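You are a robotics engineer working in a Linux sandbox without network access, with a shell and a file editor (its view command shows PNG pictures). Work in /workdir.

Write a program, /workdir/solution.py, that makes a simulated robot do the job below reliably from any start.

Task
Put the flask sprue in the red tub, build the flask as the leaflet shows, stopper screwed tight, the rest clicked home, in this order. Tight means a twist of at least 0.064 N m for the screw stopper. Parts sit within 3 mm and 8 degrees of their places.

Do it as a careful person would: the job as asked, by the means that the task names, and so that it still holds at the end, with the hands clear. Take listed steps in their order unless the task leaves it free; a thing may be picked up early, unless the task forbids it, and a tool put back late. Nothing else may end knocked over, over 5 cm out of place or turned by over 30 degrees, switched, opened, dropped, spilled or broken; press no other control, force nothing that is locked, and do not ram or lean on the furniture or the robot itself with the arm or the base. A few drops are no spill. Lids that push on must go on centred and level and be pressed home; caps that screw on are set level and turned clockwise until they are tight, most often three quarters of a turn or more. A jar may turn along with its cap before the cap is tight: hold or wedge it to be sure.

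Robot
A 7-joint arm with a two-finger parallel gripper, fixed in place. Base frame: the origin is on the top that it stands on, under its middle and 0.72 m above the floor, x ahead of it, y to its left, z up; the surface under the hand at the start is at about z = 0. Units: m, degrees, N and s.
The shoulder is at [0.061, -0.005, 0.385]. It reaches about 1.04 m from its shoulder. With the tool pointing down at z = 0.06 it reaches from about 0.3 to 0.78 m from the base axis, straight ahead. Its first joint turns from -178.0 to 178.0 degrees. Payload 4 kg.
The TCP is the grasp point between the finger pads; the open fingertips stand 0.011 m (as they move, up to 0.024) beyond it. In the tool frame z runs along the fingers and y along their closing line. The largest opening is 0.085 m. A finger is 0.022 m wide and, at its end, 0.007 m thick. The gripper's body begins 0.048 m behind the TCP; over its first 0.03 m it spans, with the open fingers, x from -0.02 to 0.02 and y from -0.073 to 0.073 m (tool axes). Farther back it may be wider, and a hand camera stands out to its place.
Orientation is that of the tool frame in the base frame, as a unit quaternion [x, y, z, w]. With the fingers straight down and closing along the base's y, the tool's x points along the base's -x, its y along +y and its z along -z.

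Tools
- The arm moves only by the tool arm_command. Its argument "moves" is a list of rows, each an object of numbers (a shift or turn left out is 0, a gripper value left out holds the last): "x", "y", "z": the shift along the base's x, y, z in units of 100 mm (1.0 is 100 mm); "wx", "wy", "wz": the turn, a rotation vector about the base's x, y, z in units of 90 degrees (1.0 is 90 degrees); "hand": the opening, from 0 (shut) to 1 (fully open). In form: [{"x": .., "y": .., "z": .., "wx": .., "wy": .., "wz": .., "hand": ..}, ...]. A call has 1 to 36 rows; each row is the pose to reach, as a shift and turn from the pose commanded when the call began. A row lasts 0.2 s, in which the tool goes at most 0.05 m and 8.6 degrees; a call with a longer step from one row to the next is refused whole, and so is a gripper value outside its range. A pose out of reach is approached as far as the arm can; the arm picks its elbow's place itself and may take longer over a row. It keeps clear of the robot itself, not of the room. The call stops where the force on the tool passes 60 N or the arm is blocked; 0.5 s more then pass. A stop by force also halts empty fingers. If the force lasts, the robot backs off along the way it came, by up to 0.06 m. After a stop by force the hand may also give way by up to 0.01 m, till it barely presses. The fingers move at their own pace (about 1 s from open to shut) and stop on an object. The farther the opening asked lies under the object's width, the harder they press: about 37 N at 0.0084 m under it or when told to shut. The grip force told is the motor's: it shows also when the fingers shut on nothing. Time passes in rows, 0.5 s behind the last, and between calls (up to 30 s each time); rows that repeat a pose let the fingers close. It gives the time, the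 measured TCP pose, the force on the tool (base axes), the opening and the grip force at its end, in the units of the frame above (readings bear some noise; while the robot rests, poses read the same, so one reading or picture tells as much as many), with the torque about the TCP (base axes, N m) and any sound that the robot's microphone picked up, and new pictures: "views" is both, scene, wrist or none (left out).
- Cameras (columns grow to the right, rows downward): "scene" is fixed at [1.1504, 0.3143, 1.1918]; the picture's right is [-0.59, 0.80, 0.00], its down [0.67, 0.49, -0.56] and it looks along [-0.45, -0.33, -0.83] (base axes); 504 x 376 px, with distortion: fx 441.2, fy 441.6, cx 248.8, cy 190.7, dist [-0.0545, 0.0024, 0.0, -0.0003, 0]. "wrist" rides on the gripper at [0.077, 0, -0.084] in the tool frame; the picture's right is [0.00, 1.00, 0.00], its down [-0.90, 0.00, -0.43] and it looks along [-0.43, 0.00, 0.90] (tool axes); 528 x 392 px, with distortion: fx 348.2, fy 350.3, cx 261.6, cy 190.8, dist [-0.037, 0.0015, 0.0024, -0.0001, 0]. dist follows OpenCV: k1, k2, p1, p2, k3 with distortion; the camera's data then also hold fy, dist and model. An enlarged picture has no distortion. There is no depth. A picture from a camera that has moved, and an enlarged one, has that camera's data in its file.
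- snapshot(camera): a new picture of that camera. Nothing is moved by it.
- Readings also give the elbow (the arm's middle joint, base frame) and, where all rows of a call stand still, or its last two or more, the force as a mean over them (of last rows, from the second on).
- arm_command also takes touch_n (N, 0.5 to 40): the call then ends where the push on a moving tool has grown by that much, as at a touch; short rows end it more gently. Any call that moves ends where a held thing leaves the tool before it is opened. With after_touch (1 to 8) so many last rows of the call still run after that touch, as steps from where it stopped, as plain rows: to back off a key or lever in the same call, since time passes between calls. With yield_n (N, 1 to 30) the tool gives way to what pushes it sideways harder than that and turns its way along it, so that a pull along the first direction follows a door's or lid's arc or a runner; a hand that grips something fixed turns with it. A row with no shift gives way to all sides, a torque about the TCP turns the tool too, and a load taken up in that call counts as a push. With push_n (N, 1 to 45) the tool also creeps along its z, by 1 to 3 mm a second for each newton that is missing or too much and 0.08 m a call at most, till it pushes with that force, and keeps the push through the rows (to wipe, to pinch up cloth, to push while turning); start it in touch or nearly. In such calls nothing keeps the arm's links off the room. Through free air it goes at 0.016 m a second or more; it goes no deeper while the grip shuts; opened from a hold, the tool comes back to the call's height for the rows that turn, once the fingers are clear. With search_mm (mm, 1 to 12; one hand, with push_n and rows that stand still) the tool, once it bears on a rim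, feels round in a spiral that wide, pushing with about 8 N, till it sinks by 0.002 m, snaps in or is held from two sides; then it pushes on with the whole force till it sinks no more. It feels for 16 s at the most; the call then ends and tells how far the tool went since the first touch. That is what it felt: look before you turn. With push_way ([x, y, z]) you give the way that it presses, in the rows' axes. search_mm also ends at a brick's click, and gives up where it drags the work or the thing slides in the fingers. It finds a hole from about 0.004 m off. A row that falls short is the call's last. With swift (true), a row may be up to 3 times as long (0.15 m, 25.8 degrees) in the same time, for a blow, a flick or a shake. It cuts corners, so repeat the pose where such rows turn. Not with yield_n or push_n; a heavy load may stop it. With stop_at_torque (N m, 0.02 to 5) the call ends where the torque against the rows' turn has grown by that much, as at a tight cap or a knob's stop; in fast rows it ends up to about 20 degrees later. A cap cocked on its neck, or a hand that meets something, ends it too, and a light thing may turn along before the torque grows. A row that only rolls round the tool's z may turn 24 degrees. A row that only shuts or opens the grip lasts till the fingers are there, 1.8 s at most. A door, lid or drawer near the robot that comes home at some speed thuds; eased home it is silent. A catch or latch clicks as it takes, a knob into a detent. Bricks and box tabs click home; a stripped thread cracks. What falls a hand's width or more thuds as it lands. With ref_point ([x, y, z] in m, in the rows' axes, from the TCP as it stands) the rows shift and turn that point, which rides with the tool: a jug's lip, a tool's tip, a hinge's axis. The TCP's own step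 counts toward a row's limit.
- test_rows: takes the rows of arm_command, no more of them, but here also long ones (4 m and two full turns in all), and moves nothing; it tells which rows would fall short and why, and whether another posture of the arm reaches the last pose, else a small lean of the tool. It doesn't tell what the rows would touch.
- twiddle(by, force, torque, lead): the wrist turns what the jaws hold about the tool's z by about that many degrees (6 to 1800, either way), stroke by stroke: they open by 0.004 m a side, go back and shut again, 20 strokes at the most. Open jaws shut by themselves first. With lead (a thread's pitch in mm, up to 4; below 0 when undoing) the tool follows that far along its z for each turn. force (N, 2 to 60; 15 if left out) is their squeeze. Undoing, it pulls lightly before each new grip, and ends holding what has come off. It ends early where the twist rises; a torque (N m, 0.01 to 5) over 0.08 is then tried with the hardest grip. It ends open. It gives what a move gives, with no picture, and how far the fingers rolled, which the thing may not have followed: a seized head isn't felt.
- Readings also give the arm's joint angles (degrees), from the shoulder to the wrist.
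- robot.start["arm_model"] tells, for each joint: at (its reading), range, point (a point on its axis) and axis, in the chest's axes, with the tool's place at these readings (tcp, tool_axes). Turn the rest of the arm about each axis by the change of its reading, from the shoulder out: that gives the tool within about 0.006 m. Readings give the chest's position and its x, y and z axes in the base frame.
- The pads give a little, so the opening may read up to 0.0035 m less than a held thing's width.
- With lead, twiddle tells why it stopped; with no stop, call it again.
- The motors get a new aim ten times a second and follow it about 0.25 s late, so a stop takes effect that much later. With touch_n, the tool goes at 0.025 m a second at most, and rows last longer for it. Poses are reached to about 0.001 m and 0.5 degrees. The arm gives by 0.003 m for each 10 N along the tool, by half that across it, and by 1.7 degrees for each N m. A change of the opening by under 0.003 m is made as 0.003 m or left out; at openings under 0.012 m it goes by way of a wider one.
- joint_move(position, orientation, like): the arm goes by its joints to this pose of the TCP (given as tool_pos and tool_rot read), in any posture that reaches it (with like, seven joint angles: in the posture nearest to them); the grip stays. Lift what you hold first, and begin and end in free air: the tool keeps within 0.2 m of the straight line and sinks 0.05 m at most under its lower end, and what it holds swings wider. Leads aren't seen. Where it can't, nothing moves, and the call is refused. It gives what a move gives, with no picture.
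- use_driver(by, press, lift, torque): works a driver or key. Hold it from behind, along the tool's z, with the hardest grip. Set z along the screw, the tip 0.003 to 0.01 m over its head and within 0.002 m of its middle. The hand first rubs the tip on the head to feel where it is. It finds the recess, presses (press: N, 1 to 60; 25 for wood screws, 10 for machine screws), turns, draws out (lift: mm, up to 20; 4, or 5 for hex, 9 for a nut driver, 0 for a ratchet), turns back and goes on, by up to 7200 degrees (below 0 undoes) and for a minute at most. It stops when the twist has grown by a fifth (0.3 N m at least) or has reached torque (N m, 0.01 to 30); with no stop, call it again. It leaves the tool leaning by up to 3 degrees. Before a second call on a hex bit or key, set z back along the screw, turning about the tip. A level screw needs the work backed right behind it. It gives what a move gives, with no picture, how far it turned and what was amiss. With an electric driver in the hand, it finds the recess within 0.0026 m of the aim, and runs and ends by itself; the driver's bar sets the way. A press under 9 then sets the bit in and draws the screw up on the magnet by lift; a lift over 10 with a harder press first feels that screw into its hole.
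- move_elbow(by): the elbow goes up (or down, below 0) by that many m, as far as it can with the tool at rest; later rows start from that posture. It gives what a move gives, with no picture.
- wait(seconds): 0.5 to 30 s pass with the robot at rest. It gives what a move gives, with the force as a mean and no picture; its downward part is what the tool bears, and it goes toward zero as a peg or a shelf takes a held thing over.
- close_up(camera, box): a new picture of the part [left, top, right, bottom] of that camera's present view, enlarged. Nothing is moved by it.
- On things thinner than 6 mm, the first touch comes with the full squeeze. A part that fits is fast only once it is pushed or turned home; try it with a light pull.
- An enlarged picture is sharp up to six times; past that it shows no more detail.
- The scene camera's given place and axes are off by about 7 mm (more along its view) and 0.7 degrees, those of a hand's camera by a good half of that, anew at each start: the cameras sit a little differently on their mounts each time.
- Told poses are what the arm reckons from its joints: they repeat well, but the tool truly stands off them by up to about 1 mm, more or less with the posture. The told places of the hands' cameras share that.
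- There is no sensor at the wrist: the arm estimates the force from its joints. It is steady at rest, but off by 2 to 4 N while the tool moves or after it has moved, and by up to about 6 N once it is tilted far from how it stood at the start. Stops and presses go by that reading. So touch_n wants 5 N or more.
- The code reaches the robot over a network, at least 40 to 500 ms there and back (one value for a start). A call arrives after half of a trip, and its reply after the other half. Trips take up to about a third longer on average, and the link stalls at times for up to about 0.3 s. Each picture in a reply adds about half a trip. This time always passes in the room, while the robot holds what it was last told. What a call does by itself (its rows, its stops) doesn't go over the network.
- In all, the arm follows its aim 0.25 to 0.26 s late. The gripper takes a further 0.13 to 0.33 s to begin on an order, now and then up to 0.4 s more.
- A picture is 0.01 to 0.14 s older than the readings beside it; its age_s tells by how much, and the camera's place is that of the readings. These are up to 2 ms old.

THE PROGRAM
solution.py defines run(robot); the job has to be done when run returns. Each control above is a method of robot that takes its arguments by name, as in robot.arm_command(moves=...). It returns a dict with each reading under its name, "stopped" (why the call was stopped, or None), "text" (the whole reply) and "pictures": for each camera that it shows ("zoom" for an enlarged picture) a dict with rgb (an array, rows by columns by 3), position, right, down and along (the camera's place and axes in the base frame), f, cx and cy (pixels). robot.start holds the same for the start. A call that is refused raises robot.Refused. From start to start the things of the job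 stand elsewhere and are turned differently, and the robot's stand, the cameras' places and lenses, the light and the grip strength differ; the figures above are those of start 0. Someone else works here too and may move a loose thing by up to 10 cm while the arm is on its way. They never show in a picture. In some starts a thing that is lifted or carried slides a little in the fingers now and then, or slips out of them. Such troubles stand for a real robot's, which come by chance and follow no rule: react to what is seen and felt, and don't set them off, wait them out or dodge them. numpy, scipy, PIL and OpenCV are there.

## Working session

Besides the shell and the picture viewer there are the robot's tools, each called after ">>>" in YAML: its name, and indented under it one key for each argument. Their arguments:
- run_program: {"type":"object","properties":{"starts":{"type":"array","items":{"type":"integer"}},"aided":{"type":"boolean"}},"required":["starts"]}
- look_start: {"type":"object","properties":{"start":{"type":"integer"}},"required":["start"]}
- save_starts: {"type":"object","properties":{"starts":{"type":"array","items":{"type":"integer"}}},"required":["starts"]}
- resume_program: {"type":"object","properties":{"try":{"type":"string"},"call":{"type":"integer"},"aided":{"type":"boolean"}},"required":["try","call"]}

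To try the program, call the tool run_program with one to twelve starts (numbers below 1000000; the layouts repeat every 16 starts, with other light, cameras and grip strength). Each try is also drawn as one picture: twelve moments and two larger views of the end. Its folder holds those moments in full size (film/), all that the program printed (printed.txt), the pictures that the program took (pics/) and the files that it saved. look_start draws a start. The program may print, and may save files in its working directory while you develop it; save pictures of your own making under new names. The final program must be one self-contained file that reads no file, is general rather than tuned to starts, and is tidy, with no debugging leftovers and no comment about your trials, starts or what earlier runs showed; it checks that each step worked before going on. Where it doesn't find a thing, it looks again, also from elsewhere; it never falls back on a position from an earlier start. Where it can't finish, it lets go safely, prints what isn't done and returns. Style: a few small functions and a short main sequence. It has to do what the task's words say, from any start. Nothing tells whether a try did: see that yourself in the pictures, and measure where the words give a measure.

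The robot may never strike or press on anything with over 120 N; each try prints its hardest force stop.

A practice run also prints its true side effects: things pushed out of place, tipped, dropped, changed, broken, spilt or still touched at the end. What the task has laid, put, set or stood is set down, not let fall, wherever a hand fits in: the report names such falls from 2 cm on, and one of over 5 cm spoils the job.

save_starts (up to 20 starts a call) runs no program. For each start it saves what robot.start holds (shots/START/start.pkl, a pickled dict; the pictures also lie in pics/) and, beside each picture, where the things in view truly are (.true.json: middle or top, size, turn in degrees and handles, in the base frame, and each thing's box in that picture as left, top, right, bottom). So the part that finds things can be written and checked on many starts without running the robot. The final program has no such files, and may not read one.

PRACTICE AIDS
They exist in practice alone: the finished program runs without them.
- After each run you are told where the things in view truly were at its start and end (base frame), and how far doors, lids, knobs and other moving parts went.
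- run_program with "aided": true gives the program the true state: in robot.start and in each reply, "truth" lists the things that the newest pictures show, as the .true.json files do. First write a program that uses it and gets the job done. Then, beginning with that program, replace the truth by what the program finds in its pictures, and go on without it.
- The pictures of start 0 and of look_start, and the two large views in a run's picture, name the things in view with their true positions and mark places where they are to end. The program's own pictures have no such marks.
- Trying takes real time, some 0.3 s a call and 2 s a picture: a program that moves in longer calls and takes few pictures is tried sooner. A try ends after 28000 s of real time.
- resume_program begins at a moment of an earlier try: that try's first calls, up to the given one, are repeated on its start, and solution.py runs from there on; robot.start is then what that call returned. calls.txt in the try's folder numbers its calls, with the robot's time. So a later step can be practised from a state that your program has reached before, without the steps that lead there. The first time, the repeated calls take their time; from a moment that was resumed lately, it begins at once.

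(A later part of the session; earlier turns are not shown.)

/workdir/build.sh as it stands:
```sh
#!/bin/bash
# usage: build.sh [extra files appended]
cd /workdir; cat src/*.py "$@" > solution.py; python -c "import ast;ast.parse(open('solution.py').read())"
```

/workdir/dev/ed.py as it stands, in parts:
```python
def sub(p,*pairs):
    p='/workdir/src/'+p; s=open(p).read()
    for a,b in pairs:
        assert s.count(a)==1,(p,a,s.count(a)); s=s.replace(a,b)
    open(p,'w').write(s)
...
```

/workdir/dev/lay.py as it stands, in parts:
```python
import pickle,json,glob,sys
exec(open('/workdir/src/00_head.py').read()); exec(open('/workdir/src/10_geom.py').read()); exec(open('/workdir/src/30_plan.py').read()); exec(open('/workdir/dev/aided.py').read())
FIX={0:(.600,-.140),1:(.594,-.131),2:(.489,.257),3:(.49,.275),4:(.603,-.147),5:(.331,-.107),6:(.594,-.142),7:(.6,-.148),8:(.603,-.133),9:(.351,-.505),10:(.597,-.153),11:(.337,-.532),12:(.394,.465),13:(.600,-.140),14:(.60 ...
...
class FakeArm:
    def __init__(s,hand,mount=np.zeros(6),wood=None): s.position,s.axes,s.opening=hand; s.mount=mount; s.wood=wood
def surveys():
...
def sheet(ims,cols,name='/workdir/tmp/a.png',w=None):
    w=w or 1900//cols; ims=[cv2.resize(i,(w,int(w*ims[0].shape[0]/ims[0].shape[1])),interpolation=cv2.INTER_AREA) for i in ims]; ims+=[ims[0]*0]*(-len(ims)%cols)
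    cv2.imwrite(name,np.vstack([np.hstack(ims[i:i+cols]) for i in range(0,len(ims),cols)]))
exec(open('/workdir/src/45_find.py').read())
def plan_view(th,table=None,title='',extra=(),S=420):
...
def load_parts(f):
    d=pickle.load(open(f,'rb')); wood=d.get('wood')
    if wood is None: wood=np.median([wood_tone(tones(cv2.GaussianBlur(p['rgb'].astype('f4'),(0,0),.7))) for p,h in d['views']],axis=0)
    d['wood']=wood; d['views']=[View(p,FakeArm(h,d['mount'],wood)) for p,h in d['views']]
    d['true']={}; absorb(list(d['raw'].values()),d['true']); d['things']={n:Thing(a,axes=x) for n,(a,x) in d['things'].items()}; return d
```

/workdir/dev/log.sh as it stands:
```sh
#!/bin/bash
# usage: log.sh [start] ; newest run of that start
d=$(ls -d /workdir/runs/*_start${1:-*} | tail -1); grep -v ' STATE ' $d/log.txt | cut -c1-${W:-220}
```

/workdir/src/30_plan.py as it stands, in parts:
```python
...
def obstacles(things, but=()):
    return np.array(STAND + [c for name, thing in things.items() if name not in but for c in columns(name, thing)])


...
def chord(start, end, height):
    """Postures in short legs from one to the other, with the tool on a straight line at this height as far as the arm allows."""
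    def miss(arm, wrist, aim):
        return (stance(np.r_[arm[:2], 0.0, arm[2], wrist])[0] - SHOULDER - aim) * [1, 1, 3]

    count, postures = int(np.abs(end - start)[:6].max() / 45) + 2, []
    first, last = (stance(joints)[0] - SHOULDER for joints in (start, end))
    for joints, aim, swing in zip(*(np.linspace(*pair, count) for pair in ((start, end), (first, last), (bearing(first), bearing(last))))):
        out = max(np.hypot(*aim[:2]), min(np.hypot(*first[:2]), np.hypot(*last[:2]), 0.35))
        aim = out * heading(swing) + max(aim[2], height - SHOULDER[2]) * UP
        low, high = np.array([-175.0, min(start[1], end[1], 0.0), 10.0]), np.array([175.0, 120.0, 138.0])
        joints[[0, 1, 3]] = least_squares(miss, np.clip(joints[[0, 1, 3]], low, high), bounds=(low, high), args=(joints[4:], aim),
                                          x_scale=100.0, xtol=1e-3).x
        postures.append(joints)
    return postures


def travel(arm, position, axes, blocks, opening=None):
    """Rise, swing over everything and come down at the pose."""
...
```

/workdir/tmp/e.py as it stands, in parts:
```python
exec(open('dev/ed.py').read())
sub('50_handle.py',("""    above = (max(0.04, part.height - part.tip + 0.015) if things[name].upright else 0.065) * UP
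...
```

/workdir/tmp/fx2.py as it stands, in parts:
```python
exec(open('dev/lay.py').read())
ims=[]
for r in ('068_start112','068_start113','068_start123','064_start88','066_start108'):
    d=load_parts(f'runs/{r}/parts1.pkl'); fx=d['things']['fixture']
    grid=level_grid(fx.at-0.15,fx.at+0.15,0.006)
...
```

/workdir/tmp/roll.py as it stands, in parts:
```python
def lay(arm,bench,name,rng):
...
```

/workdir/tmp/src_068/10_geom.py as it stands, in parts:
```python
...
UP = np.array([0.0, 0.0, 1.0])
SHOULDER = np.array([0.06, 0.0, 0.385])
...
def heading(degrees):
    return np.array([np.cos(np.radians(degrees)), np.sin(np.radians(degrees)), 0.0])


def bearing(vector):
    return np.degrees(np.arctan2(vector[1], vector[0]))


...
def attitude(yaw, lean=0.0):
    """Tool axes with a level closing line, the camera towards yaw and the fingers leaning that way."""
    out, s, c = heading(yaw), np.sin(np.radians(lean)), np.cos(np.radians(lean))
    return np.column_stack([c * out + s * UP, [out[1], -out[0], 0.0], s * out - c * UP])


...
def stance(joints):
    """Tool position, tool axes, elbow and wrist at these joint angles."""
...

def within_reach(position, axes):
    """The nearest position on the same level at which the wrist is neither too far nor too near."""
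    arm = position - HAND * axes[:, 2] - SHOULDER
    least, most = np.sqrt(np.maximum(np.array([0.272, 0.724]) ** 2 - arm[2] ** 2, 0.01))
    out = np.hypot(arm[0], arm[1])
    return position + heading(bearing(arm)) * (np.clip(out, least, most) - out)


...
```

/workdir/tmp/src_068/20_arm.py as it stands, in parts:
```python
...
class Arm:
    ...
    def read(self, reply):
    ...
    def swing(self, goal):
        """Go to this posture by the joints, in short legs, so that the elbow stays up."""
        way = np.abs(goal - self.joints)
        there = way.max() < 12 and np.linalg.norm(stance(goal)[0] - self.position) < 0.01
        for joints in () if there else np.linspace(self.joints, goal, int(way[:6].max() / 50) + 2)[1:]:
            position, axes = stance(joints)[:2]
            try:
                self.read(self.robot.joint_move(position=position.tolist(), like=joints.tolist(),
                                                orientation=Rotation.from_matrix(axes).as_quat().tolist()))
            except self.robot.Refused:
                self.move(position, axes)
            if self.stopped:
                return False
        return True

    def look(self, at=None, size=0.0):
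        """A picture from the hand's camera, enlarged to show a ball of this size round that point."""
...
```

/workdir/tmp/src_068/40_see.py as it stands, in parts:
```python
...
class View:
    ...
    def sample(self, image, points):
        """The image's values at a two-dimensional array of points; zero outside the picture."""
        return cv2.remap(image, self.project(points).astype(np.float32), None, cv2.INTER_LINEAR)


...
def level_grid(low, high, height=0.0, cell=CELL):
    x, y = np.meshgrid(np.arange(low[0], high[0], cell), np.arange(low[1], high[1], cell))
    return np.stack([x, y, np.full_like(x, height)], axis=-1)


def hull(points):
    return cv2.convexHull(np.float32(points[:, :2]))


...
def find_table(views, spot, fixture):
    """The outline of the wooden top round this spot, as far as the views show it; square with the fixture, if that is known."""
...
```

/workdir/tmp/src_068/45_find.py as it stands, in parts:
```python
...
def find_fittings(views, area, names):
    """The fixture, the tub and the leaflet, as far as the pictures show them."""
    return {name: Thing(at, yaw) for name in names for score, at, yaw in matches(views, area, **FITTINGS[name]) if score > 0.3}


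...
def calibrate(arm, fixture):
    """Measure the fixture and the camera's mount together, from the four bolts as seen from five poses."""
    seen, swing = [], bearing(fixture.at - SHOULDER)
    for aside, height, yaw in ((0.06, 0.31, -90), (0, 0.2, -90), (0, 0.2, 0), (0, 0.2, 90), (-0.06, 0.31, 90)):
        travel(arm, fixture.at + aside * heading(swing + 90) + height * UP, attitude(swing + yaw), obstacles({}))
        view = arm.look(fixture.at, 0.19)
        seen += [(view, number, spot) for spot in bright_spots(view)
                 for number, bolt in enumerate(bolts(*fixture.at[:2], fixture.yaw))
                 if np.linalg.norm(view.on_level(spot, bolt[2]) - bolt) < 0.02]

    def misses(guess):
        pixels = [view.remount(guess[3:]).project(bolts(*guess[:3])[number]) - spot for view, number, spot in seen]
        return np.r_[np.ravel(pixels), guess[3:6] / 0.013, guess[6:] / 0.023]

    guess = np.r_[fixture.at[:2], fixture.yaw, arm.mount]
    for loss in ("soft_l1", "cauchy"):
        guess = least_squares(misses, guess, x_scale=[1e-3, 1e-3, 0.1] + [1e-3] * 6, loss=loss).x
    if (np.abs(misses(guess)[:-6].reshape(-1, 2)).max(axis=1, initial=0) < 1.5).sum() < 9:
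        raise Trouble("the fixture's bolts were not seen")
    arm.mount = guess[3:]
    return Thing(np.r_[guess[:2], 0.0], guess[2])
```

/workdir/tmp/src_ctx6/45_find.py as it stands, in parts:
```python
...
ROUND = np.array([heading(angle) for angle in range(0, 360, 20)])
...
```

View /workdir/tmp/a.png

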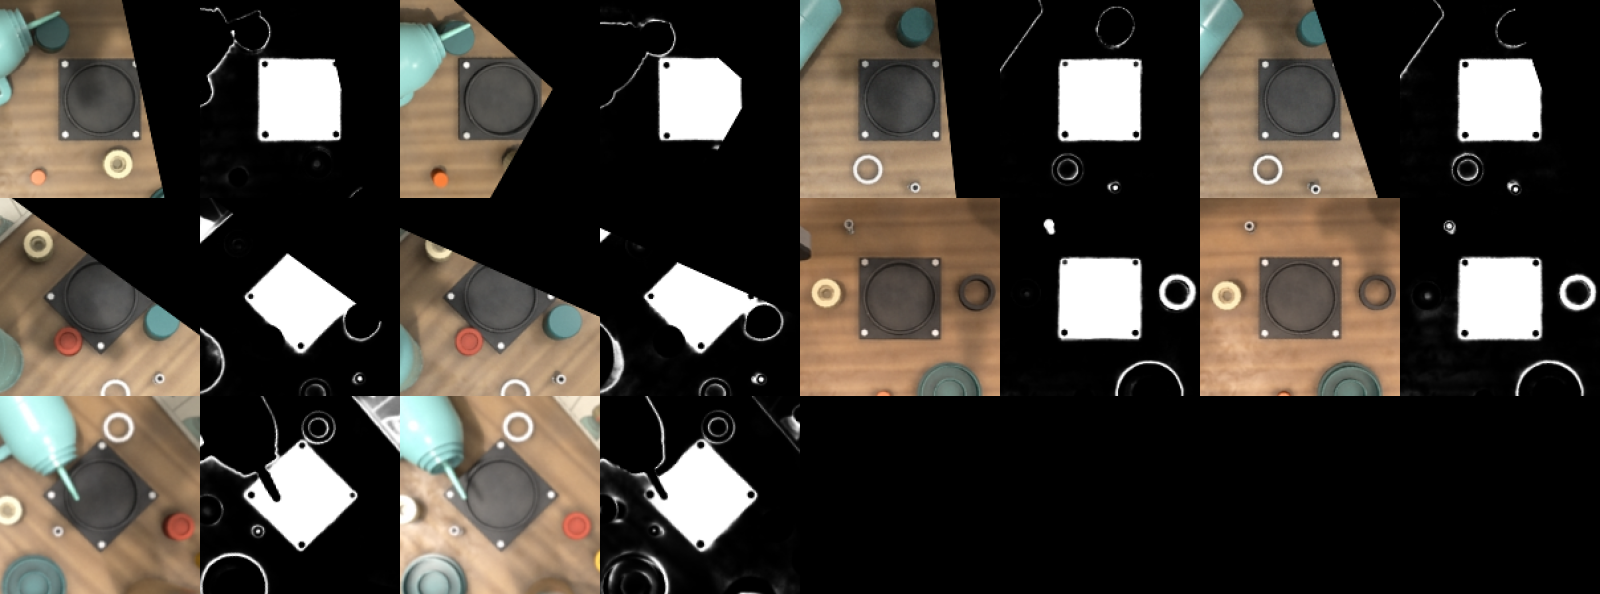

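```bash
cd /workdir && cat > tmp/fx3.py <<'E'
exec(open('dev/lay.py').read())
ims=[]
for r in ('068_start112','068_start113','068_start123','064_start88'):
    d=load_parts(f'runs/{r}/parts1.pkl'); fx=d['things']['fixture']; k=int(r.split('start')[1])
    j=json.load(open(f'runs/{r}/pics/000_scene.json')); p,a=np.array(j['position']),np.array(j['along']); mid=p-a*p[2]/a[2]
    grid=level_grid((-0.4,-0.95),(1.2,0.95),0,0.004); acc=0; w=1e-6
    for v in d['views'][:10]:
        f=v.sample(v.free,grid)[...,None]; acc=acc+f*v.sample(v.rgb,grid); w=w+f
    im=(acc/w)[:,:,::-1].astype('u1').copy(); px=lambda p:(int((p[0]+.4)/.004),int((p[1]+.95)/.004))
    for n,c in ((1,(255,0,0)),(3,(0,255,0)),(10,(0,0,255))):
        t=find_table(d['views'][:n],mid,None); cv2.polylines(im,[np.array([px(q) for q in t.reshape(-1,2)])],True,c,1)
    for i,v in enumerate(d['views']): cv2.putText(im,str(i),px(v.origin),0,.5,(255,255,255),1)
    cv2.circle(im,px(mid),3,(255,0,255),-1)
    ims.append(im[::-1][::-1])
sheet(ims,4)
E
python tmp/fx3.py
```

```text
(no output)
```

View /workdir/tmp/a.png

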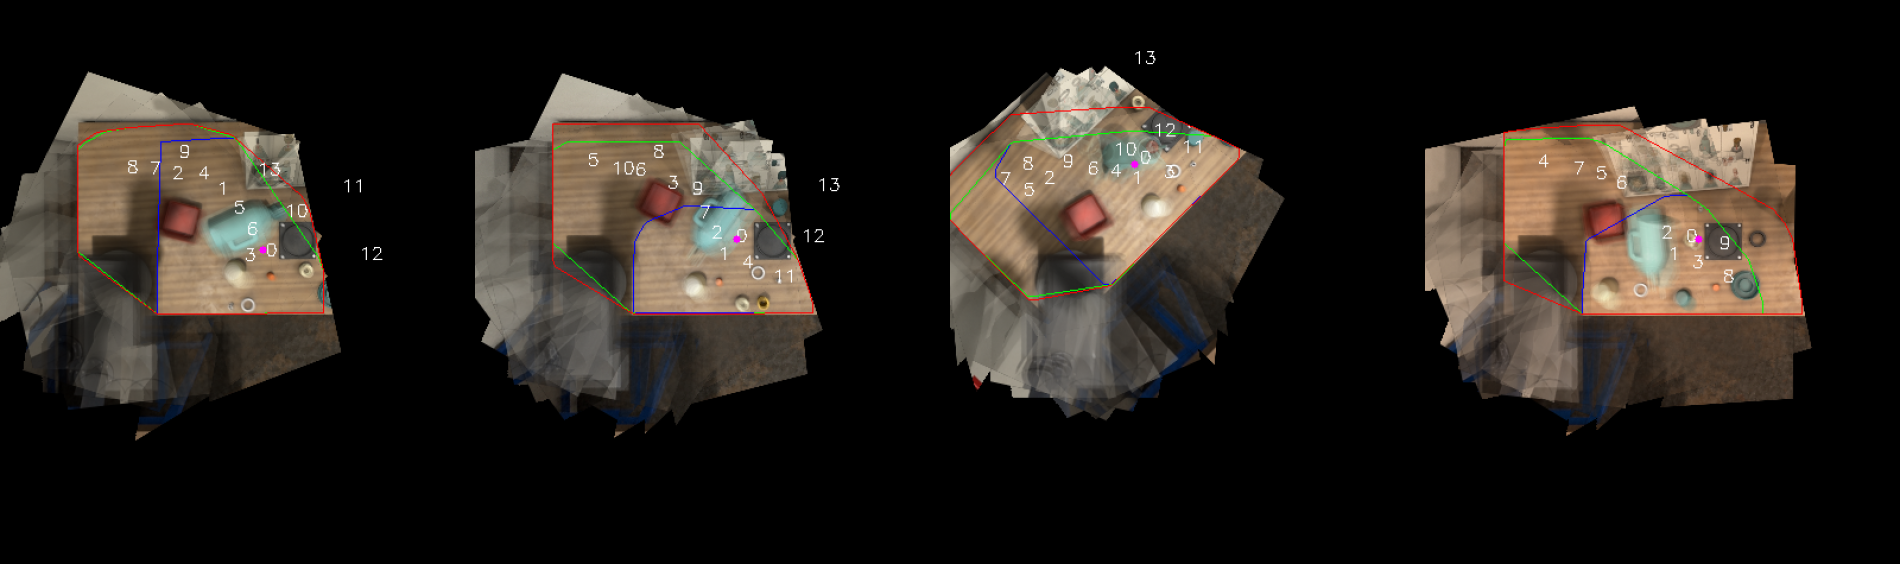

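```bash
cd /workdir && python - <<'E'
exec(open('dev/ed.py').read())
sub('45_find.py',('''    seen, swing = [], bearing(fixture.at - SHOULDER)
    for aside''','''    seen, swing = [], bearing(fixture.at - SHOULDER)
    travel(arm, fixture.at + 0.06 * heading(swing - 90) + 0.31 * UP, attitude(swing - 90), obstacles({}))
    fixture = find_fittings([arm.look()], hull(fixture.at + 0.14 * ROUND), ["fixture"]).get("fixture", fixture)
    for aside'''))
sub('10_geom.py',('''def within_reach(''','''def legs(start, end, size):
    """Postures from one to the other, no joint turning by more than this between two of them, or the last by twice that."""
    return np.linspace(start, end, int(np.abs((end - start) * [1, 1, 1, 1, 1, 1, 0.5]).max() / size) + 2)


def within_reach('''))
sub('20_arm.py',('''        way = np.abs(goal - self.joints)
        there = way.max() < 12 and np.linalg.norm(stance(goal)[0] - self.position) < 0.01
        for joints in () if there else np.linspace(self.joints, goal, int(way[:6].max() / 50) + 2)[1:]:
''','''        there = np.abs(goal - self.joints).max() < 12 and np.linalg.norm(stance(goal)[0] - self.position) < 0.01
        for joints in () if there else legs(self.joints, goal, 50)[1:]:
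'''))
sub('30_plan.py',('''    count, postures = int(np.abs(end - start)[:6].max() / 45) + 2, []
    first, last = (stance(joints)[0] - SHOULDER for joints in (start, end))
    for joints, aim, swing in zip(*(np.linspace(*pair, count) for pair in ((start, end), (first, last), (bearing(first), bearing(last))))):
''','''    postures = legs(start, end, 45)
    first, last = (stance(joints)[0] - SHOULDER for joints in (start, end))
    for joints, aim, swing in zip(postures, *(np.linspace(*pair, len(postures)) for pair in ((first, last), (bearing(first), bearing(last))))):
'''),('''        postures.append(joints)
''',''))
E
python - <<'E'
exec(open('/workdir/dev/lay.py').read())
ims=[cv2.imread(f) for f in sorted(glob.glob('/workdir/runs/069_start0/pics/*_zoom.png'))[-9:]]
sheet(ims,5)
E
sed -n 130,163p runs/069_start0/calls.txt; ls runs/069_start0/film; grep -h REFUSED runs/069_*/log.txt | cut -c1-200
```

```text
130 266.4 s arm_command
131 266.9 s close_up
132 268.4 s arm_command
133 271.3 s joint_move
134 273.4 s arm_command
135 273.9 s close_up
136 296.5 s arm_command
137 299.6 s joint_move
138 303.1 s arm_command
139 303.6 s close_up
140 305.2 s arm_command
141 306.4 s arm_command
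142 309.1 s arm_command
143 309.5 s close_up
144 311.0 s arm_command
145 313.2 s arm_command
146 315.0 s arm_command
147 316.7 s arm_command
148 320.4 s joint_move
149 322.2 s arm_command
150 325.4 s arm_command
151 327.2 s arm_command
152 329.0 s arm_command
153 331.1 s arm_command
154 333.1 s joint_move
155 335.0 s arm_command
156 335.5 s close_up
157 338.1 s close_up
158 341.8 s arm_command
159 344.7 s joint_move
160 346.6 s arm_command
161 347.1 s close_up
162 349.0 s arm_command
163 350.5 s arm_command
00_0s.png
01_19s.png
02_42s.png
03_60s.png
04_82s.png
05_107s.png
06_130s.png
07_164s.png
08_196s.png
09_236s.png
10_313s.png
11_351s.png
165  298    REFUSED joint_move it found no way there; nothing moved [  5  34   0 107  29  73 106] [   8   62    0   87   46  102 -158] (408.9 -169.6 257.2)
168  304    REFUSED joint_move it found no way there; nothing moved [-10  64 -31  86  55 118 175] [   7   59    0   87   42  101 -170] (399.1 -162.5 265.4)
169  305    REFUSED joint_move it found no way there; nothing moved [-10  64 -31  86  55 118 175] [   7   59    0   87   42  101 -170] (399.1 -162.5 265.4)
170  306    REFUSED joint_move it found no way there; nothing moved [-10  64 -31  86  55 118 175] [  10   62    0   87   45  103 -158] (408.9 -154.6 265.4)
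148  303    REFUSED joint_move it found no way there; nothing moved [-110    4    2   82  -25   96   68] [-79 -14   0  96   4  78 -11] (100.9 -313.0 545.0)
149  306    REFUSED joint_move it found no way there; nothing moved [-109  -15  -20   96   -4   78   -1] [-79 -14   0  96   4  78 -11] (100.9 -313.0 545.0)
124  271    REFUSED joint_move it found no way there; nothing moved [ 22  36   3 125  44  63 100] [   7   65    0   83   44  103 -158] (409.1 -170.1 237.0)
127  278    REFUSED joint_move it found no way there; nothing moved [-12  67 -34  87  57 118 175] [   7   61    0   88   42   99 -168] (397.5 -163.1 245.8)
128  279    REFUSED joint_move it found no way there; nothing moved [-12  67 -34  87  57 118 175] [   7   61    0   88   42   99 -168] (397.5 -163.1 245.8)
129  281    REFUSED joint_move it found no way there; nothing moved [-12  67 -34  87  57 118 175] [   9   63    0   87   42  102 -160] (394.1 -155.1 245.8)
 76  132    REFUSED joint_move it found no way there; nothing moved [-16 -18   0 134   0  64 -14] [-23  25   0  94  -2  88 -50] (350.8 -109.9 338.5)
 78  125    REFUSED joint_move it found no way there; nothing moved [-1 42 -1 90  6 89 84] [  15   62    0   88   40  103 -161] (393.8 -109.8 256.4)
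 80  130    REFUSED joint_move it found no way there; nothing moved [  1  65 -22  83  44 117 175] [  13   62    0   83   36  108 -173] (389.2 -100.6 264.7)
 81  131    REFUSED joint_move it found no way there; nothing moved [  1  65 -22  83  44 117 175] [  13   62    0   83   36  108 -173] (389.2 -100.6 264.7)
 82  132    REFUSED joint_move it found no way there; nothing moved [  1  65 -22  83  44 117 175] [  16   61    0   87   38  105 -161] (393.8 -94.8 264.7)
```

View /workdir/tmp/a.png

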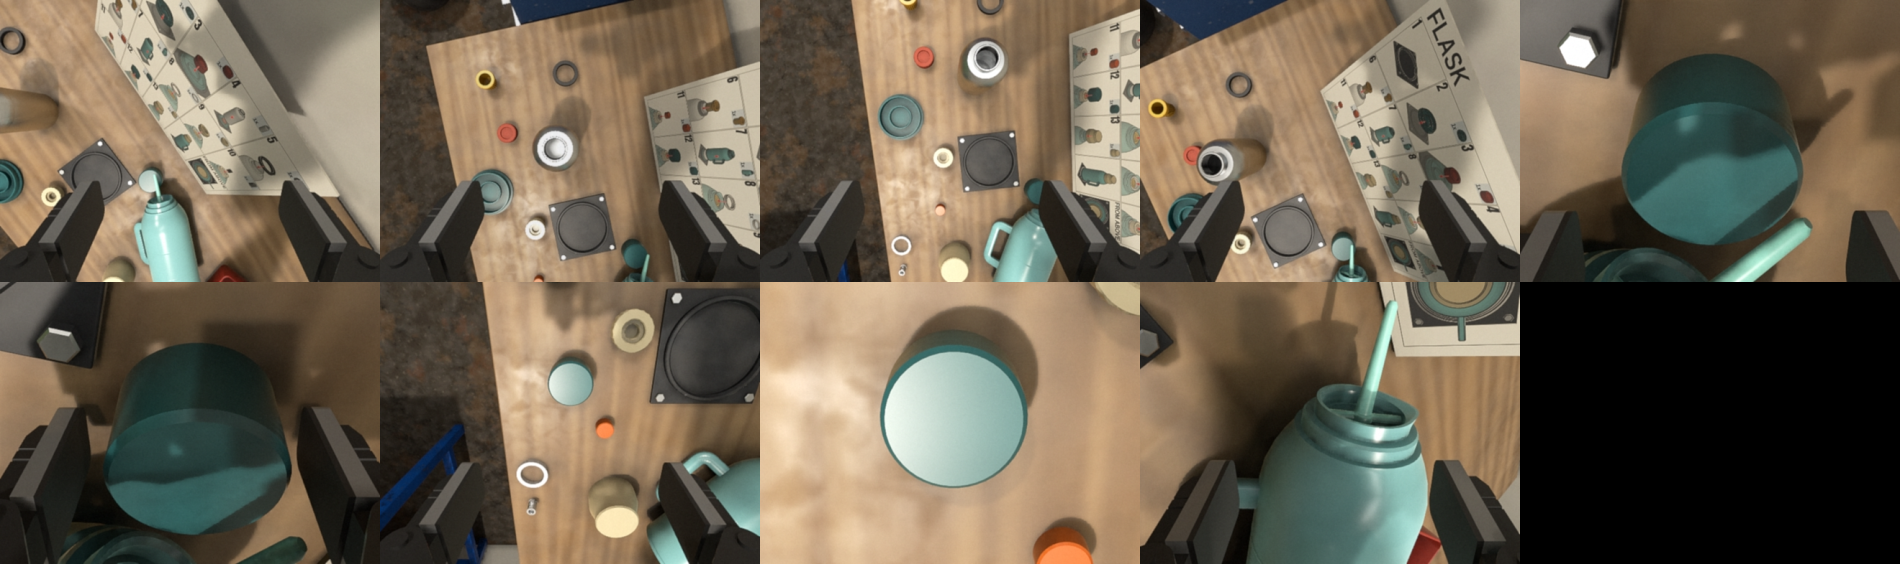

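```bash
cd /workdir && cat tmp/roll.py; ./build.sh dev/trace.py tmp/roll.py
```

```text
def lay(arm,bench,name,rng):
    part=PARTS[name]; fetch(arm,bench,name); blocks=obstacles(bench.things); best=None
    for _ in range(4000):
        spot=np.array([rng.uniform(.1,.75),rng.uniform(-.7,.6),0])
        if not .38<np.hypot(*(spot-SHOULDER)[:2])<.66 or inside(bench.table,spot)<.09: continue
        place=resting(part,spot,turn(UP,rng.uniform(0,360))@turn([0,1,0],rng.choice([-1,1])*(90 if name=='liner' else 68))@arm.hold.axes.T@attitude(0)@arm.hold.axes@arm.hold.axes.T@arm.hold.axes) if 0 else None
        ax=attitude(rng.uniform(0,360),rng.choice([-1,1])*(85 if name=='liner' else 66))@arm.hold.axes
        place=resting(part,spot,ax); own=np.array(columns(name,place))
        if (np.linalg.norm(own[:,None,:2]-blocks[:,:2],axis=2)-own[:,2:3]-blocks[:,2]).min()<.035: continue
        p,a=carrying(arm.hold,place); p=p+(.012 if name=='liner' else .012)*UP
        if ease((p,a),part.opening,blocks)>.002: best=place,p,a; break
    if not best: raise Trouble('probe: no place')
    place,p,a=best; travel(arm,p+.04*UP,a,blocks); arm.move(p,a,step=.01,touch_n=8); arm.grip(min(.085,part.opening+.01)); arm.holding=None; arm.rise(.06)
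    bench.things[name]=place; bench.may_lie.add(name); look_for(arm,bench,name)
def forced(arm,bench,name,**kw):
    part=PARTS[name]; old={k:getattr(part,k) for k in kw}; vars(part).update(kw); log('FORCED',name,kw)
    try: stage(arm,bench,name)
    finally: vars(part).update(old)
def RESUME(robot):
    arm,bench=Arm(robot),Bench(robot); draw_in(arm,bench); survey(arm,bench); rng=np.random.default_rng(int(arm.lens['rgb'].astype(int).sum()))
    def tryit(f,*a,**k):
        try: f(arm,bench,*a,**k); return True
        except (Trouble,KeyError) as e: log('FAILED',f.__name__,a,e); recover(arm,bench)
    if bench.things['shell'].lying:
        if not tryit(forced,'shell',rolls=(int(rng.choice([40,52])),)): return
    if tryit(lay,'liner',rng) and bench.things['liner'].lying:
        if not tryit(forced,'liner',rolls=(int(rng.choice([40,52])),)): return
    for name in rng.choice(['cup','stopper','strainer','cushion','spring','button'],2,replace=False).tolist():
        if tryit(lay,name,rng) and bench.things[name].lying:
            if tryit(forced,name,leans=(int(rng.choice([105,120,120])),)):
                if tryit(stage,name): log('DONE',name,true(name))
```

```bash
cd /workdir && sed -i "s/p=p+(.012 if name=='liner' else .012)\*UP/p=p+(.024 if name=='liner' else .018)*UP/; s/(85 if name=='liner' else 66))@arm.hold.axes$/(80 if name=='liner' else 68))@arm.hold.axes/" tmp/roll.py && ./build.sh dev/trace.py tmp/roll.py
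```

```text
(no output)
```

>>> run_program:
  starts: [1,8,15,5,11,13]
  aided: true

```text
start 1: the program ran to its end; ended at 378 s after 216 calls; force stops 0; side effects: none; picture: runs/070_start1/film.png
truly, at the start (base frame, m): flask sprue middle [0.347, -0.108, 0.048], turned -145.0 degrees; red tub top [0.229, -0.268, 0.004], turned -154.0 degrees; flask foot middle [0.903, -0.003, 0.01], turned -88.0 degrees; liner cushion middle [0.761, -0.003, 0.01], turned -1.0 degrees; steel liner middle [0.74, -0.213, 0.085], turned -107.0 degrees; rubber collar middle [0.893, -0.219, 0.005], turned -14.0 degrees; tea strainer middle [0.564, 0.059, 0.019], turned -19.0 degrees; stopper spring middle [0.62, -0.008, 0.01], turned -136.0 degrees; inner cup middle [0.62, -0.245, 0.015], turned 115.0 degrees; small flask shell middle [0.403, -0.213, 0.04], turned -145.0 degrees; neck gasket middle [0.551, -0.034, 0.004], turned -22.0 degrees; screw stopper middle [0.496, 0.063, 0.013], turned 20.0 degrees; pouring button middle [0.42, -0.006, 0.008], turned -74.0 degrees; flask cup middle [0.342, 0.0, 0.026], turned -84.0 degrees
truly, at the end (base frame, m): flask foot middle [0.903, -0.003, 0.01], turned -88.0 degrees; liner cushion middle [0.772, -0.068, 0.01], turned 3.0 degrees; steel liner middle [0.689, 0.036, 0.085], turned -94.0 degrees; rubber collar middle [0.893, -0.219, 0.005], turned -14.0 degrees; tea strainer middle [0.564, 0.059, 0.019], turned -19.0 degrees; inner cup middle [0.62, -0.245, 0.015], turned 115.0 degrees; small flask shell middle [0.397, -0.196, 0.098], turned -106.0 degrees; neck gasket middle [0.551, -0.034, 0.004], turned -22.0 degrees; screw stopper middle [0.496, 0.063, 0.013], turned 20.0 degrees; pouring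 button middle [0.42, -0.006, 0.008], turned -74.0 degrees; flask cup middle [0.342, 0.0, 0.026], turned -84.0 degrees; leaflet middle [0.537, -0.4, 0.133], turned 177.0 degrees

start 8: the program ran to its end; ended at 403 s after 244 calls; force stops 0; side effects: none; picture: runs/070_start8/film.png
truly, at the start (base frame, m): flask sprue middle [0.372, -0.015, 0.048], turned 173.0 degrees; red tub top [0.21, -0.207, 0.004], turned 170.0 degrees; flask foot middle [0.675, 0.005, 0.01], turned -110.0 degrees; liner cushion middle [0.919, 0.032, 0.01], turned 76.0 degrees; steel liner middle [0.824, -0.24, 0.085], turned 97.0 degrees; rubber collar middle [0.716, -0.149, 0.005], turned 172.0 degrees; tea strainer middle [0.871, -0.069, 0.019], turned -48.0 degrees; stopper spring middle [0.524, -0.246, 0.01], turned 150.0 degrees; inner cup middle [0.465, 0.045, 0.015], turned -166.0 degrees; small flask shell middle [0.342, -0.131, 0.04], turned 173.0 degrees; neck gasket middle [0.325, 0.021, 0.004], turned 134.0 degrees; screw stopper middle [0.492, -0.143, 0.013], turned 103.0 degrees; pouring button middle [0.576, 0.012, 0.008], turned -115.0 degrees; flask cup middle [0.213, 0.018, 0.026], turned -19.0 degrees; leaflet middle [0.469, -0.402, 0.133], turned 175.0 degrees; red tub middle [0.21, -0.207, 0.023], turned 170.0 degrees
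truly, at the end (base frame, m): flask sprue middle [0.399, -0.109, 0.216], turned -120.0 degrees; flask foot middle [0.675, 0.005, 0.01], turned -110.0 degrees; liner cushion middle [0.919, 0.032, 0.01], turned 76.0 degrees; steel liner middle [0.15, -0.341, 0.085], turned 126.0 degrees; rubber collar middle [0.716, -0.149, 0.005], turned 172.0 degrees; tea strainer middle [0.871, -0.069, 0.019], turned -48.0 degrees; stopper spring middle [0.524, -0.246, 0.01], turned 150.0 degrees; inner cup middle [0.465, 0.045, 0.015], turned -166.0 degrees; small flask shell middle [0.391, -0.125, 0.098], turned -120.0 degrees; neck gasket middle [0.325, 0.021, 0.004], turned 134.0 degrees; screw stopper middle [0.66, -0.266, 0.013], turned 146.0 degrees; pouring button middle [0.576, 0.012, 0.008], turned -115.0 degrees; flask cup middle [0.45, -0.235, 0.026], turned -125.0 degrees; leaflet middle [0.469, -0.402, 0.133], turned 175.0 degrees

start 15: the program ran to its end; ended at 296 s after 139 calls; force stops 0; side effects: none; picture: runs/070_start15/film.png
truly, at the start (base frame, m): flask sprue middle [0.307, -0.114, 0.048], turned -119.0 degrees; red tub top [0.206, -0.231, 0.004], turned -176.0 degrees; flask foot middle [0.769, -0.037, 0.01], turned -8.0 degrees; liner cushion middle [0.455, -0.011, 0.01], turned 106.0 degrees; steel liner middle [0.739, -0.179, 0.085], turned -113.0 degrees; rubber collar middle [0.896, -0.012, 0.005], turned 172.0 degrees; tea strainer middle [0.894, 0.06, 0.019], turned 157.0 degrees; stopper spring middle [0.611, 0.052, 0.01], turned -97.0 degrees; inner cup middle [0.438, 0.072, 0.015], turned 29.0 degrees; small flask shell middle [0.404, -0.185, 0.04], turned -119.0 degrees; neck gasket middle [0.575,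 -0.25, 0.004], turned -72.0 degrees; screw stopper middle [0.609, -0.013, 0.013], turned -62.0 degrees; pouring button middle [0.348, 0.019, 0.008], turned -138.0 degrees; flask cup middle [0.233, -0.037, 0.026], turned 177.0 degrees
truly, at the end (base frame, m): flask sprue middle [0.406, -0.173, 0.216], turned -106.0 degrees; red tub top [0.206, -0.231, 0.004], turned -176.0 degrees; flask foot middle [0.769, -0.037, 0.01], turned -8.0 degrees; liner cushion middle [0.455, -0.011, 0.01], turned 106.0 degrees; steel liner middle [0.164, -0.339, 0.039], turned 77.0 degrees; rubber collar middle [0.896, -0.012, 0.005], turned 172.0 degrees; tea strainer middle [0.894, 0.06, 0.019], turned 157.0 degrees; stopper spring middle [0.611, 0.052, 0.01], turned -97.0 degrees; inner cup middle [0.438, 0.072, 0.015], turned 29.0 degrees; small flask shell middle [0.401, -0.19, 0.098], turned -106.0 degrees; neck gasket middle [0.575, -0.25, 0.004], turned -72.0 degrees; screw stopper middle [0.609, -0.013, 0.013], turned -62.0 degrees; pouring button middle [0.348, 0.019, 0.008], turned -138.0 degrees; flask cup middle [0.233, -0.037, 0.026], turned 177.0 degrees; red tub middle [0.206, -0.231, 0.023], turned -176.0 degrees

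start 5: the program ran to its end; ended at 286 s after 179 calls; force stops 0; side effects: fl spring on the floor; picture: runs/070_start5/film.png
truly, at the start (base frame, m): flask sprue middle [0.438, -0.198, 0.048], turned -20.0 degrees; red tub top [0.717, -0.096, 0.004], turned -178.0 degrees; flask foot middle [0.196, -0.291, 0.01], turned 131.0 degrees; liner cushion middle [0.086, -0.156, 0.01], turned -134.0 degrees; steel liner middle [0.202, -0.044, 0.085], turned -32.0 degrees; rubber collar middle [0.014, -0.242, 0.005], turned -103.0 degrees; tea strainer middle [0.055, -0.327, 0.019], turned -20.0 degrees; stopper spring middle [0.379, -0.321, 0.01], turned 143.0 degrees; inner cup middle [0.534, -0.252, 0.015], turned -26.0 degrees; small flask shell middle [0.494, -0.093, 0.04], turned -20.0 degrees; neck gasket middle [0.312, -0.291, 0.004], turned 29.0 degrees; screw stopper middle [0.745, -0.271, 0.013], turned 119.0 degrees; pouring button middle [0.592, -0.053, 0.008], turned 19.0 degrees; flask cup middle [0.629, -0.298, 0.026], turned 113.0 degrees; leaflet middle [0.389, 0.15, 0.133], turned 3.0 degrees; red tub middle [0.717, -0.096, 0.023], turned -178.0 degrees
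truly, at the end (base frame, m): flask sprue middle [0.525, -0.143, 0.216], turned 133.0 degrees; red tub top [0.717, -0.096, 0.004], turned -178.0 degrees; flask foot middle [0.196, -0.291, 0.01], turned 131.0 degrees; liner cushion middle [0.374, -0.235, 0.01], turned -76.0 degrees; steel liner middle [0.519, -0.311, 0.039], turned -8.0 degrees; rubber collar middle [0.014, -0.242, 0.005], turned -103.0 degrees; tea strainer middle [0.055, -0.327, 0.019], turned -20.0 degrees; inner cup middle [0.59, -0.256, 0.015], turned -19.0 degrees; small flask shell middle [0.513, -0.13, 0.098], turned 133.0 degrees; neck gasket middle [0.312, -0.291, 0.004], turned 29.0 degrees; screw stopper middle [0.745, -0.271, 0.013], turned 119.0 degrees; pouring button middle [0.592, -0.053, 0.008], turned 19.0 degrees; flask cup middle [0.631, -0.299, 0.026], turned 112.0 degrees; leaflet middle [0.389, 0.15, 0.133], turned 3.0 degrees; red tub middle [0.717, -0.096, 0.023], turned -178.0 degrees

start 11: the program ran to its end; ended at 283 s after 167 calls; force stops 0; side effects: none; picture: runs/070_start11/film.png
truly, at the start (base frame, m): flask sprue middle [0.159, -0.425, 0.216], turned 114.0 degrees; red tub top [0.054, -0.229, 0.004], turned 149.0 degrees; flask foot middle [0.546, -0.505, 0.01], turned -62.0 degrees; liner cushion middle [0.277, -0.454, 0.01], turned -21.0 degrees; steel liner middle [0.679, -0.594, 0.085], turned -150.0 degrees; rubber collar middle [0.446, -0.637, 0.005], turned -5.0 degrees; tea strainer middle [0.553, -0.703, 0.019], turned -128.0 degrees; stopper spring middle [0.412, -0.398, 0.01], turned -150.0 degrees; inner cup middle [0.414, -0.482, 0.015], turned -59.0 degrees; small flask shell middle [0.151, -0.409, 0.098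], turned 114.0 degrees; neck gasket middle [0.347, -0.375, 0.004], turned 51.0 degrees; screw stopper middle [0.234, -0.596, 0.013], turned -97.0 degrees; pouring button middle [0.37, -0.316, 0.008], turned -95.0 degrees; flask cup middle [0.274, -0.259, 0.026], turned -85.0 degrees; leaflet middle [0.056, -0.629, 0.133], turned 137.0 degrees
truly, at the end (base frame, m): flask sprue middle [0.159, -0.425, 0.216], turned 114.0 degrees; flask foot middle [0.546, -0.505, 0.01], turned -62.0 degrees; liner cushion middle [0.277, -0.454, 0.01], turned -21.0 degrees; steel liner middle [0.479, -0.431, 0.085], turned -150.0 degrees; rubber collar middle [0.446, -0.637, 0.005], turned -5.0 degrees; tea strainer middle [0.553, -0.703, 0.019], turned -128.0 degrees; stopper spring middle [0.455, -0.336, 0.01], turned -145.0 degrees; inner cup middle [0.414, -0.482, 0.015], turned -59.0 degrees; small flask shell middle [0.151, -0.409, 0.098], turned 114.0 degrees; neck gasket middle [0.347, -0.375, 0.004], turned 51.0 degrees; screw stopper middle [0.234, -0.596, 0.013], turned -97.0 degrees; pouring button middle [0.375, -0.309, 0.008], turned -79.0 degrees; flask cup middle [0.274, -0.259, 0.026], turned -85.0 degrees; red tub middle [0.054, -0.229, 0.023], turned 149.0 degrees

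start 13: the program ran to its end; ended at 348 s after 177 calls; force stops 0; side effects: none; picture: runs/070_start13/film.png
truly, at the start (base frame, m): flask sprue middle [0.402, -0.177, 0.216], turned 165.0 degrees; flask foot middle [0.594, 0.056, 0.01], turned 74.0 degrees; liner cushion middle [0.466, -0.024, 0.01], turned 95.0 degrees; steel liner middle [0.905, -0.339, 0.085], turned 174.0 degrees; rubber collar middle [0.771, -0.139, 0.005], turned -66.0 degrees; tea strainer middle [0.943, -0.014, 0.019], turned 125.0 degrees; inner cup middle [0.303, 0.047, 0.015], turned -159.0 degrees; small flask shell middle [0.385, -0.173, 0.098], turned 165.0 degrees; neck gasket middle [0.524, -0.219, 0.004], turned 52.0 degrees; screw stopper middle [0.691, -0.058, 0.013], turned -33.0 degrees; pouring button middle [0.546, -0.057, 0.008], turned -121.0 degrees; flask cup middle [0.362, -0.041, 0.026], turned -175.0 degrees
truly, at the end (base frame, m): flask sprue middle [0.402, -0.177, 0.216], turned 165.0 degrees; flask foot middle [0.594, 0.056, 0.01], turned 74.0 degrees; liner cushion middle [0.083, -0.376, 0.01], turned 48.0 degrees; steel liner middle [0.256, -0.34, 0.085], turned 84.0 degrees; rubber collar middle [0.771, -0.139, 0.005], turned -66.0 degrees; tea strainer middle [0.943, -0.014, 0.019], turned 125.0 degrees; inner cup middle [0.303, 0.047, 0.015], turned -159.0 degrees; small flask shell middle [0.385, -0.173, 0.098], turned 165.0 degrees; neck gasket middle [0.524, -0.219, 0.004], turned 52.0 degrees; screw stopper middle [0.691, -0.058, 0.013], turned -33.0 degrees; pouring button middle [0.54, -0.025, 0.008], turned -45.0 degrees; flask cup middle [0.362, -0.041, 0.026], turned -175.0 degrees; red tub middle [0.231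, -0.195, 0.023], turned 180.0 degrees
```

```bash
cd /workdir; for k in 1 8 15 5 11 13; do echo "== $k"; W=170 dev/log.sh $k | grep -E 'calibrated|FORCED|FAILED|TROUBLE|REFUSED|DONE|SLIDE|stage|pick_up|put_down|Error' ; done
```

```text
== 1
 49   73    calibrated (575.5 -116.6 0.0)y45 -> (601.3 -141.5 0.0)y90 90.0 (-2.7 1.1 1.1 -1.4 3.9 -1.2)
 87  144 FORCED shell {'rolls': (40,)}
 87  144 stage shell
 87  144 pick_up shell -21 80
107  188    ~SLIDE shell arm_command by(tool) (-0.8 0.9 1.7) by(base) (-1.5 -0.6 -1.3) tilt 83 0 z98 w66.0 sq0
114  201    put_down (405.0 -175.0 0.0)y-105 -> None | (403.6 -180.5 0.0)y61  TRUE(401.8 -179.2 0.5) y-106.0 t0
114  201 stage liner
114  201 pick_up liner 345 10
137  237    put_down (690.0 35.0 0.0)y15 -> None | (690.6 35.4 0.0)y61  TRUE(689.0 36.0 0.5) y-92.0 t0
137  237 pick_up liner 300 0
147  252 FAILED lay ('liner', Generator(PCG64) at 0x7F6B698DCBA0) probe: no place
157  263    put_down (690.0 35.0 0.0)y60 -> None | (690.5 35.3 0.0)y61  TRUE(689.0 36.0 0.5) y-94.0 t0
157  263 stage spring
157  263 pick_up spring 165 -10
171  295    ~SLIDE spring joint_move by(tool) (-0.6 -1.8 -0.9) by(base) (-1.9 -0.3 0.9) tilt 0 8 z146 w12.7 sq24
181  312    put_down (495.0 -10.0 0.0)y-165 -> None | (494.6 -10.7 0.0)y61  TRUE(493.0 -9.0 0.0) y59.0 t0
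181  312 pick_up spring 300 0
198  342    ~SLIDE spring arm_command by(tool) (1.8 -0.3 -1.0) by(base) (-0.0 0.4 2.0) tilt 1 68 z68 w12.7 sq20
200  346    ~SLIDE spring arm_command by(tool) (-34.3 2.0 -35.5) by(base) (-37.1 27.0 -18.4) tilt 68 180 z10 w37.2 sq0
208  359 stage cushion
208  359 pick_up cushion 285 -10
214  375 !! TROUBLE in locate : the cushion is not where it was w55.1 sq0
214  375 FAILED lay ('cushion', Generator(PCG64) at 0x7F6B698DCBA0) the cushion is not where it was
== 8
 42   56    calibrated (592.8 -140.8 0.0)y87 -> (598.9 -138.7 0.0)y90 90.0 (-3.4 -1.8 5.6 5.3 0.6 -6.8)
 73   94 FORCED shell {'rolls': (52,)}
 73   94 stage shell
 73   94 pick_up shell -9 80
 87  138    ~SLIDE shell joint_move by(tool) (2.5 -1.3 3.2) by(base) (-1.5 0.3 -4.0) tilt 89 132 z311 w50.5 sq28
 89  148    ~SLIDE shell joint_move by(tool) (-1.8 -1.0 0.5) by(base) (0.6 -0.8 -1.9) tilt 132 4 z152 w50.5 sq28
 94  154    ~SLIDE shell arm_command by(tool) (-2.6 -1.6 -4.7) by(base) (4.6 3.1 -1.0) tilt 4 0 z98 w65.5 sq0
102  168    put_down (390.0 -115.0 0.0)y-120 -> None | (398.4 -107.7 0.0)y61  TRUE(399.8 -109.8 0.5) y-120.0 t0
102  168 stage liner
102  168 pick_up liner 345 20
119  203    ~SLIDE liner arm_command by(tool) (-1.5 -0.3 -1.4) by(base) (-1.9 -0.2 0.8) tilt 0 0 z85 w38.0 sq29
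127  216    put_down (150.0 -340.0 0.0)y30 -> None | (150.4 -339.2 0.0)y61  TRUE(150.0 -341.0 0.5) y127.0 t0
127  216 pick_up liner 225 0
138  231 FAILED lay ('liner', Generator(PCG64) at 0x7FE6DCE1CC80) probe: no place
149  244    put_down (150.0 -340.0 0.0)y60 -> None | (150.7 -339.2 0.0)y61  TRUE(150.0 -341.0 0.5) y126.0 t0
149  244 stage cup
149  244 pick_up cup 15 -30
174  287    put_down (465.0 -220.0 0.0)y-45 -> None | (464.6 -218.9 0.0)y61  TRUE(465.0 -220.0 0.0) y-64.0 t0
174  287 pick_up cup 225 0
185  307 FAILED lay ('cup', Generator(PCG64) at 0x7FE6DCE1CC80) probe: no place
198  328    put_down (450.0 -235.0 0.0)y0 -> None | (449.1 -233.6 0.0)y61  TRUE(450.0 -235.0 0.0) y-125.0 t0
198  328 stage stopper
198  328 pick_up stopper 15 -10
220  364    put_down (660.0 -265.0 0.0)y45 -> None | (659.4 -264.5 0.0)y61  TRUE(660.0 -266.0 0.5) y148.0 t0
220  364 pick_up stopper 0 0
232  384 FAILED lay ('stopper', Generator(PCG64) at 0x7FE6DCE1CC80) probe: no place
244  401    put_down (660.0 -265.0 0.0)y60 -> None | (659.2 -264.8 0.0)y61  TRUE(660.0 -266.0 0.5) y146.0 t0
== 15
 44   81    calibrated (571.2 -109.7 0.0)y45 -> (599.9 -139.5 0.0)y0 0.0 (2.1 -1.0 -9.0 0.2 2.7 0.9)
 82  162 FORCED shell {'rolls': (40,)}
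 82  162 stage shell
 82  162 pick_up shell -21 80
109  228    put_down (405.0 -175.0 0.0)y-105 -> None | (405.7 -172.7 0.0)y61  TRUE(405.8 -173.2 0.5) y-106.0 t0
109  228 pick_up liner 345 0
125  265    ~SLIDE liner joint_move by(tool) (10.6 2.0 -1.3) by(base) (-5.4 -7.4 -5.8) tilt 0 37 z515 w37.1 sq28
126  268    ~SLIDE liner joint_move by(tool) (10.6 -1.7 -1.7) by(base) (-5.1 -2.1 -9.3) tilt 37 58 z544 w37.1 sq27
128  273    ~SLIDE liner arm_command by(tool) (8.8 0.7 -1.9) by(base) (-3.2 1.4 -8.4) tilt 58 57 z86 w37.1 sq28
129  276    ~SLIDE liner arm_command by(tool) (-16.5 -1.2 4.8) by(base) (7.0 -2.8 15.5) tilt 57 70 z64 w37.1 sq28
130  278    ~SLIDE liner arm_command by(tool) (22.6 25.6 8.7) by(base) (9.9 24.1 -23.8) tilt 70 90 z39 w62.1 sq0
137  288 FORCED liner {'rolls': (40,)}
137  288 stage liner
137  288 !! TROUBLE in stage : the hand cannot get at the liner w84.7 sq0
137  288 FAILED forced ('liner',) the hand cannot get at the liner
== 5
 44   67    calibrated (352.7 -114.7 0.0)y87 -> (350.6 -109.6 0.0)y90 90.2 (-0.9 2.1 3.4 -1.7 -3.9 -5.4)
 80  132 FORCED shell {'rolls': (40,)}
 80  132 stage shell
 80  132 pick_up shell -101 80
103  173    ~SLIDE shell arm_command by(tool) (-7.3 2.8 -6.2) by(base) (-5.0 -6.9 -5.2) tilt 90 0 z98 w65.5 sq0
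112  188    put_down (540.0 -130.0 0.0)y135 -> None | (525.5 -142.9 0.0)y61  TRUE(524.9 -142.8 0.5) y133.0 t0
112  188 stage liner
112  188 pick_up liner 345 -20
126  211    ~SLIDE liner joint_move by(tool) (121.0 57.7 40.2) by(base) (61.6 -96.2 -80.9) tilt 0 90 z39 w29.3 sq0
126  211 !! TROUBLE in put_down : the arm was stopped on its way: the held thing left the tool; the commanded pose is now the measured one w29.3 sq0
126  211 FAILED lay ('liner', Generator(PCG64) at 0x7F3A05B90AC0) the arm was stopped on its way: the held thing left the tool; the commanded pose is now the measured one
128  214 pick_up spring 315 0
132  219 !! TROUBLE in locate : the spring is not where it was w27.3 sq0
132  219 FAILED lay ('spring', Generator(PCG64) at 0x7F3A05B90AC0) the spring is not where it was
134  221 stage cushion
134  221 pick_up cushion 270 -30
157  254    put_down (375.0 -235.0 0.0)y60 -> None | (375.6 -234.9 0.0)y61  TRUE(375.0 -235.0 0.0) y-74.0 t0
157  254 pick_up cushion 255 0
168  271 FAILED lay ('cushion', Generator(PCG64) at 0x7F3A05B90AC0) probe: no place
179  284    put_down (375.0 -235.0 0.0)y60 -> None | (374.9 -234.7 0.0)y61  TRUE(374.0 -235.0 0.0) y-76.0 t0
== 11
 68   92    calibrated (311.2 -507.3 0.0)y48 -> (326.1 -523.1 0.0)y45 45.2 (3.9 2.9 0.8 -1.3 -2.2 -2.9)
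 74  123 !! TROUBLE in look_for : the liner is not where it was w85.1 sq0
 91  144 stage liner
 91  144 pick_up liner 315 30
115  206    put_down (480.0 -430.0 0.0)y0 -> None | (479.2 -429.4 0.0)y61  TRUE(479.0 -430.0 0.5) y-150.0 t0
115  206 pick_up liner 255 0
126  221 FAILED lay ('liner', Generator(PCG64) at 0x7FA832100AC0) probe: no place
137  235    put_down (480.0 -430.0 0.0)y60 -> None | (480.0 -430.3 0.0)y61  TRUE(479.0 -431.0 0.5) y-150.0 t0
137  235 stage spring
137  235 pick_up spring 180 -20
142  248 !! TROUBLE in locate : the spring is not where it was w27.3 sq0
142  248 FAILED lay ('spring', Generator(PCG64) at 0x7FA832100AC0) the spring is not where it was
144  251 pick_up button 285 0
155  266 FAILED lay ('button', Generator(PCG64) at 0x7FA832100AC0) probe: no place
167  281    put_down (375.0 -310.0 0.0)y15 -> None | (375.5 -309.0 0.0)y61  TRUE(375.0 -309.0 0.0) y-79.0 t0
== 13
 42   71    calibrated (601.7 -142.9 0.0)y3 -> (600.0 -140.3 0.0)y0 0.1 (-2.7 3.4 -1.0 -1.4 2.8 -1.3)
 78  145 stage liner
 78  145 pick_up liner 345 40
104  196    put_down (255.0 -340.0 0.0)y-90 -> None | (253.6 -342.1 0.0)y61  TRUE(254.0 -342.0 0.5) y84.0 t0
104  196 pick_up liner 240 0
114  214 FAILED lay ('liner', Generator(PCG64) at 0x7F1B1509CBA0) probe: no place
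124  228    put_down (255.0 -340.0 0.0)y60 -> None | (255.8 -340.7 0.0)y61  TRUE(256.0 -340.0 0.5) y84.0 t0
124  228 pick_up button 285 0
136  252 FAILED lay ('button', Generator(PCG64) at 0x7F1B1509CBA0) probe: no place
147  271    put_down (540.0 -25.0 0.0)y75 -> None | (539.2 -25.1 0.0)y61  TRUE(540.0 -25.0 0.0) y-45.0 t0
147  271 pick_up cushion 0 0
166  315    ~SLIDE cushion arm_command by(tool) (-42.6 -0.7 -24.2) by(base) (-33.5 18.9 -30.5) tilt 0 180 z10 w65.0 sq0
```

```bash
cd /workdir && cp -r src tmp/src_071 && ./build.sh dev/trace.py
```

```text
(no output)
```

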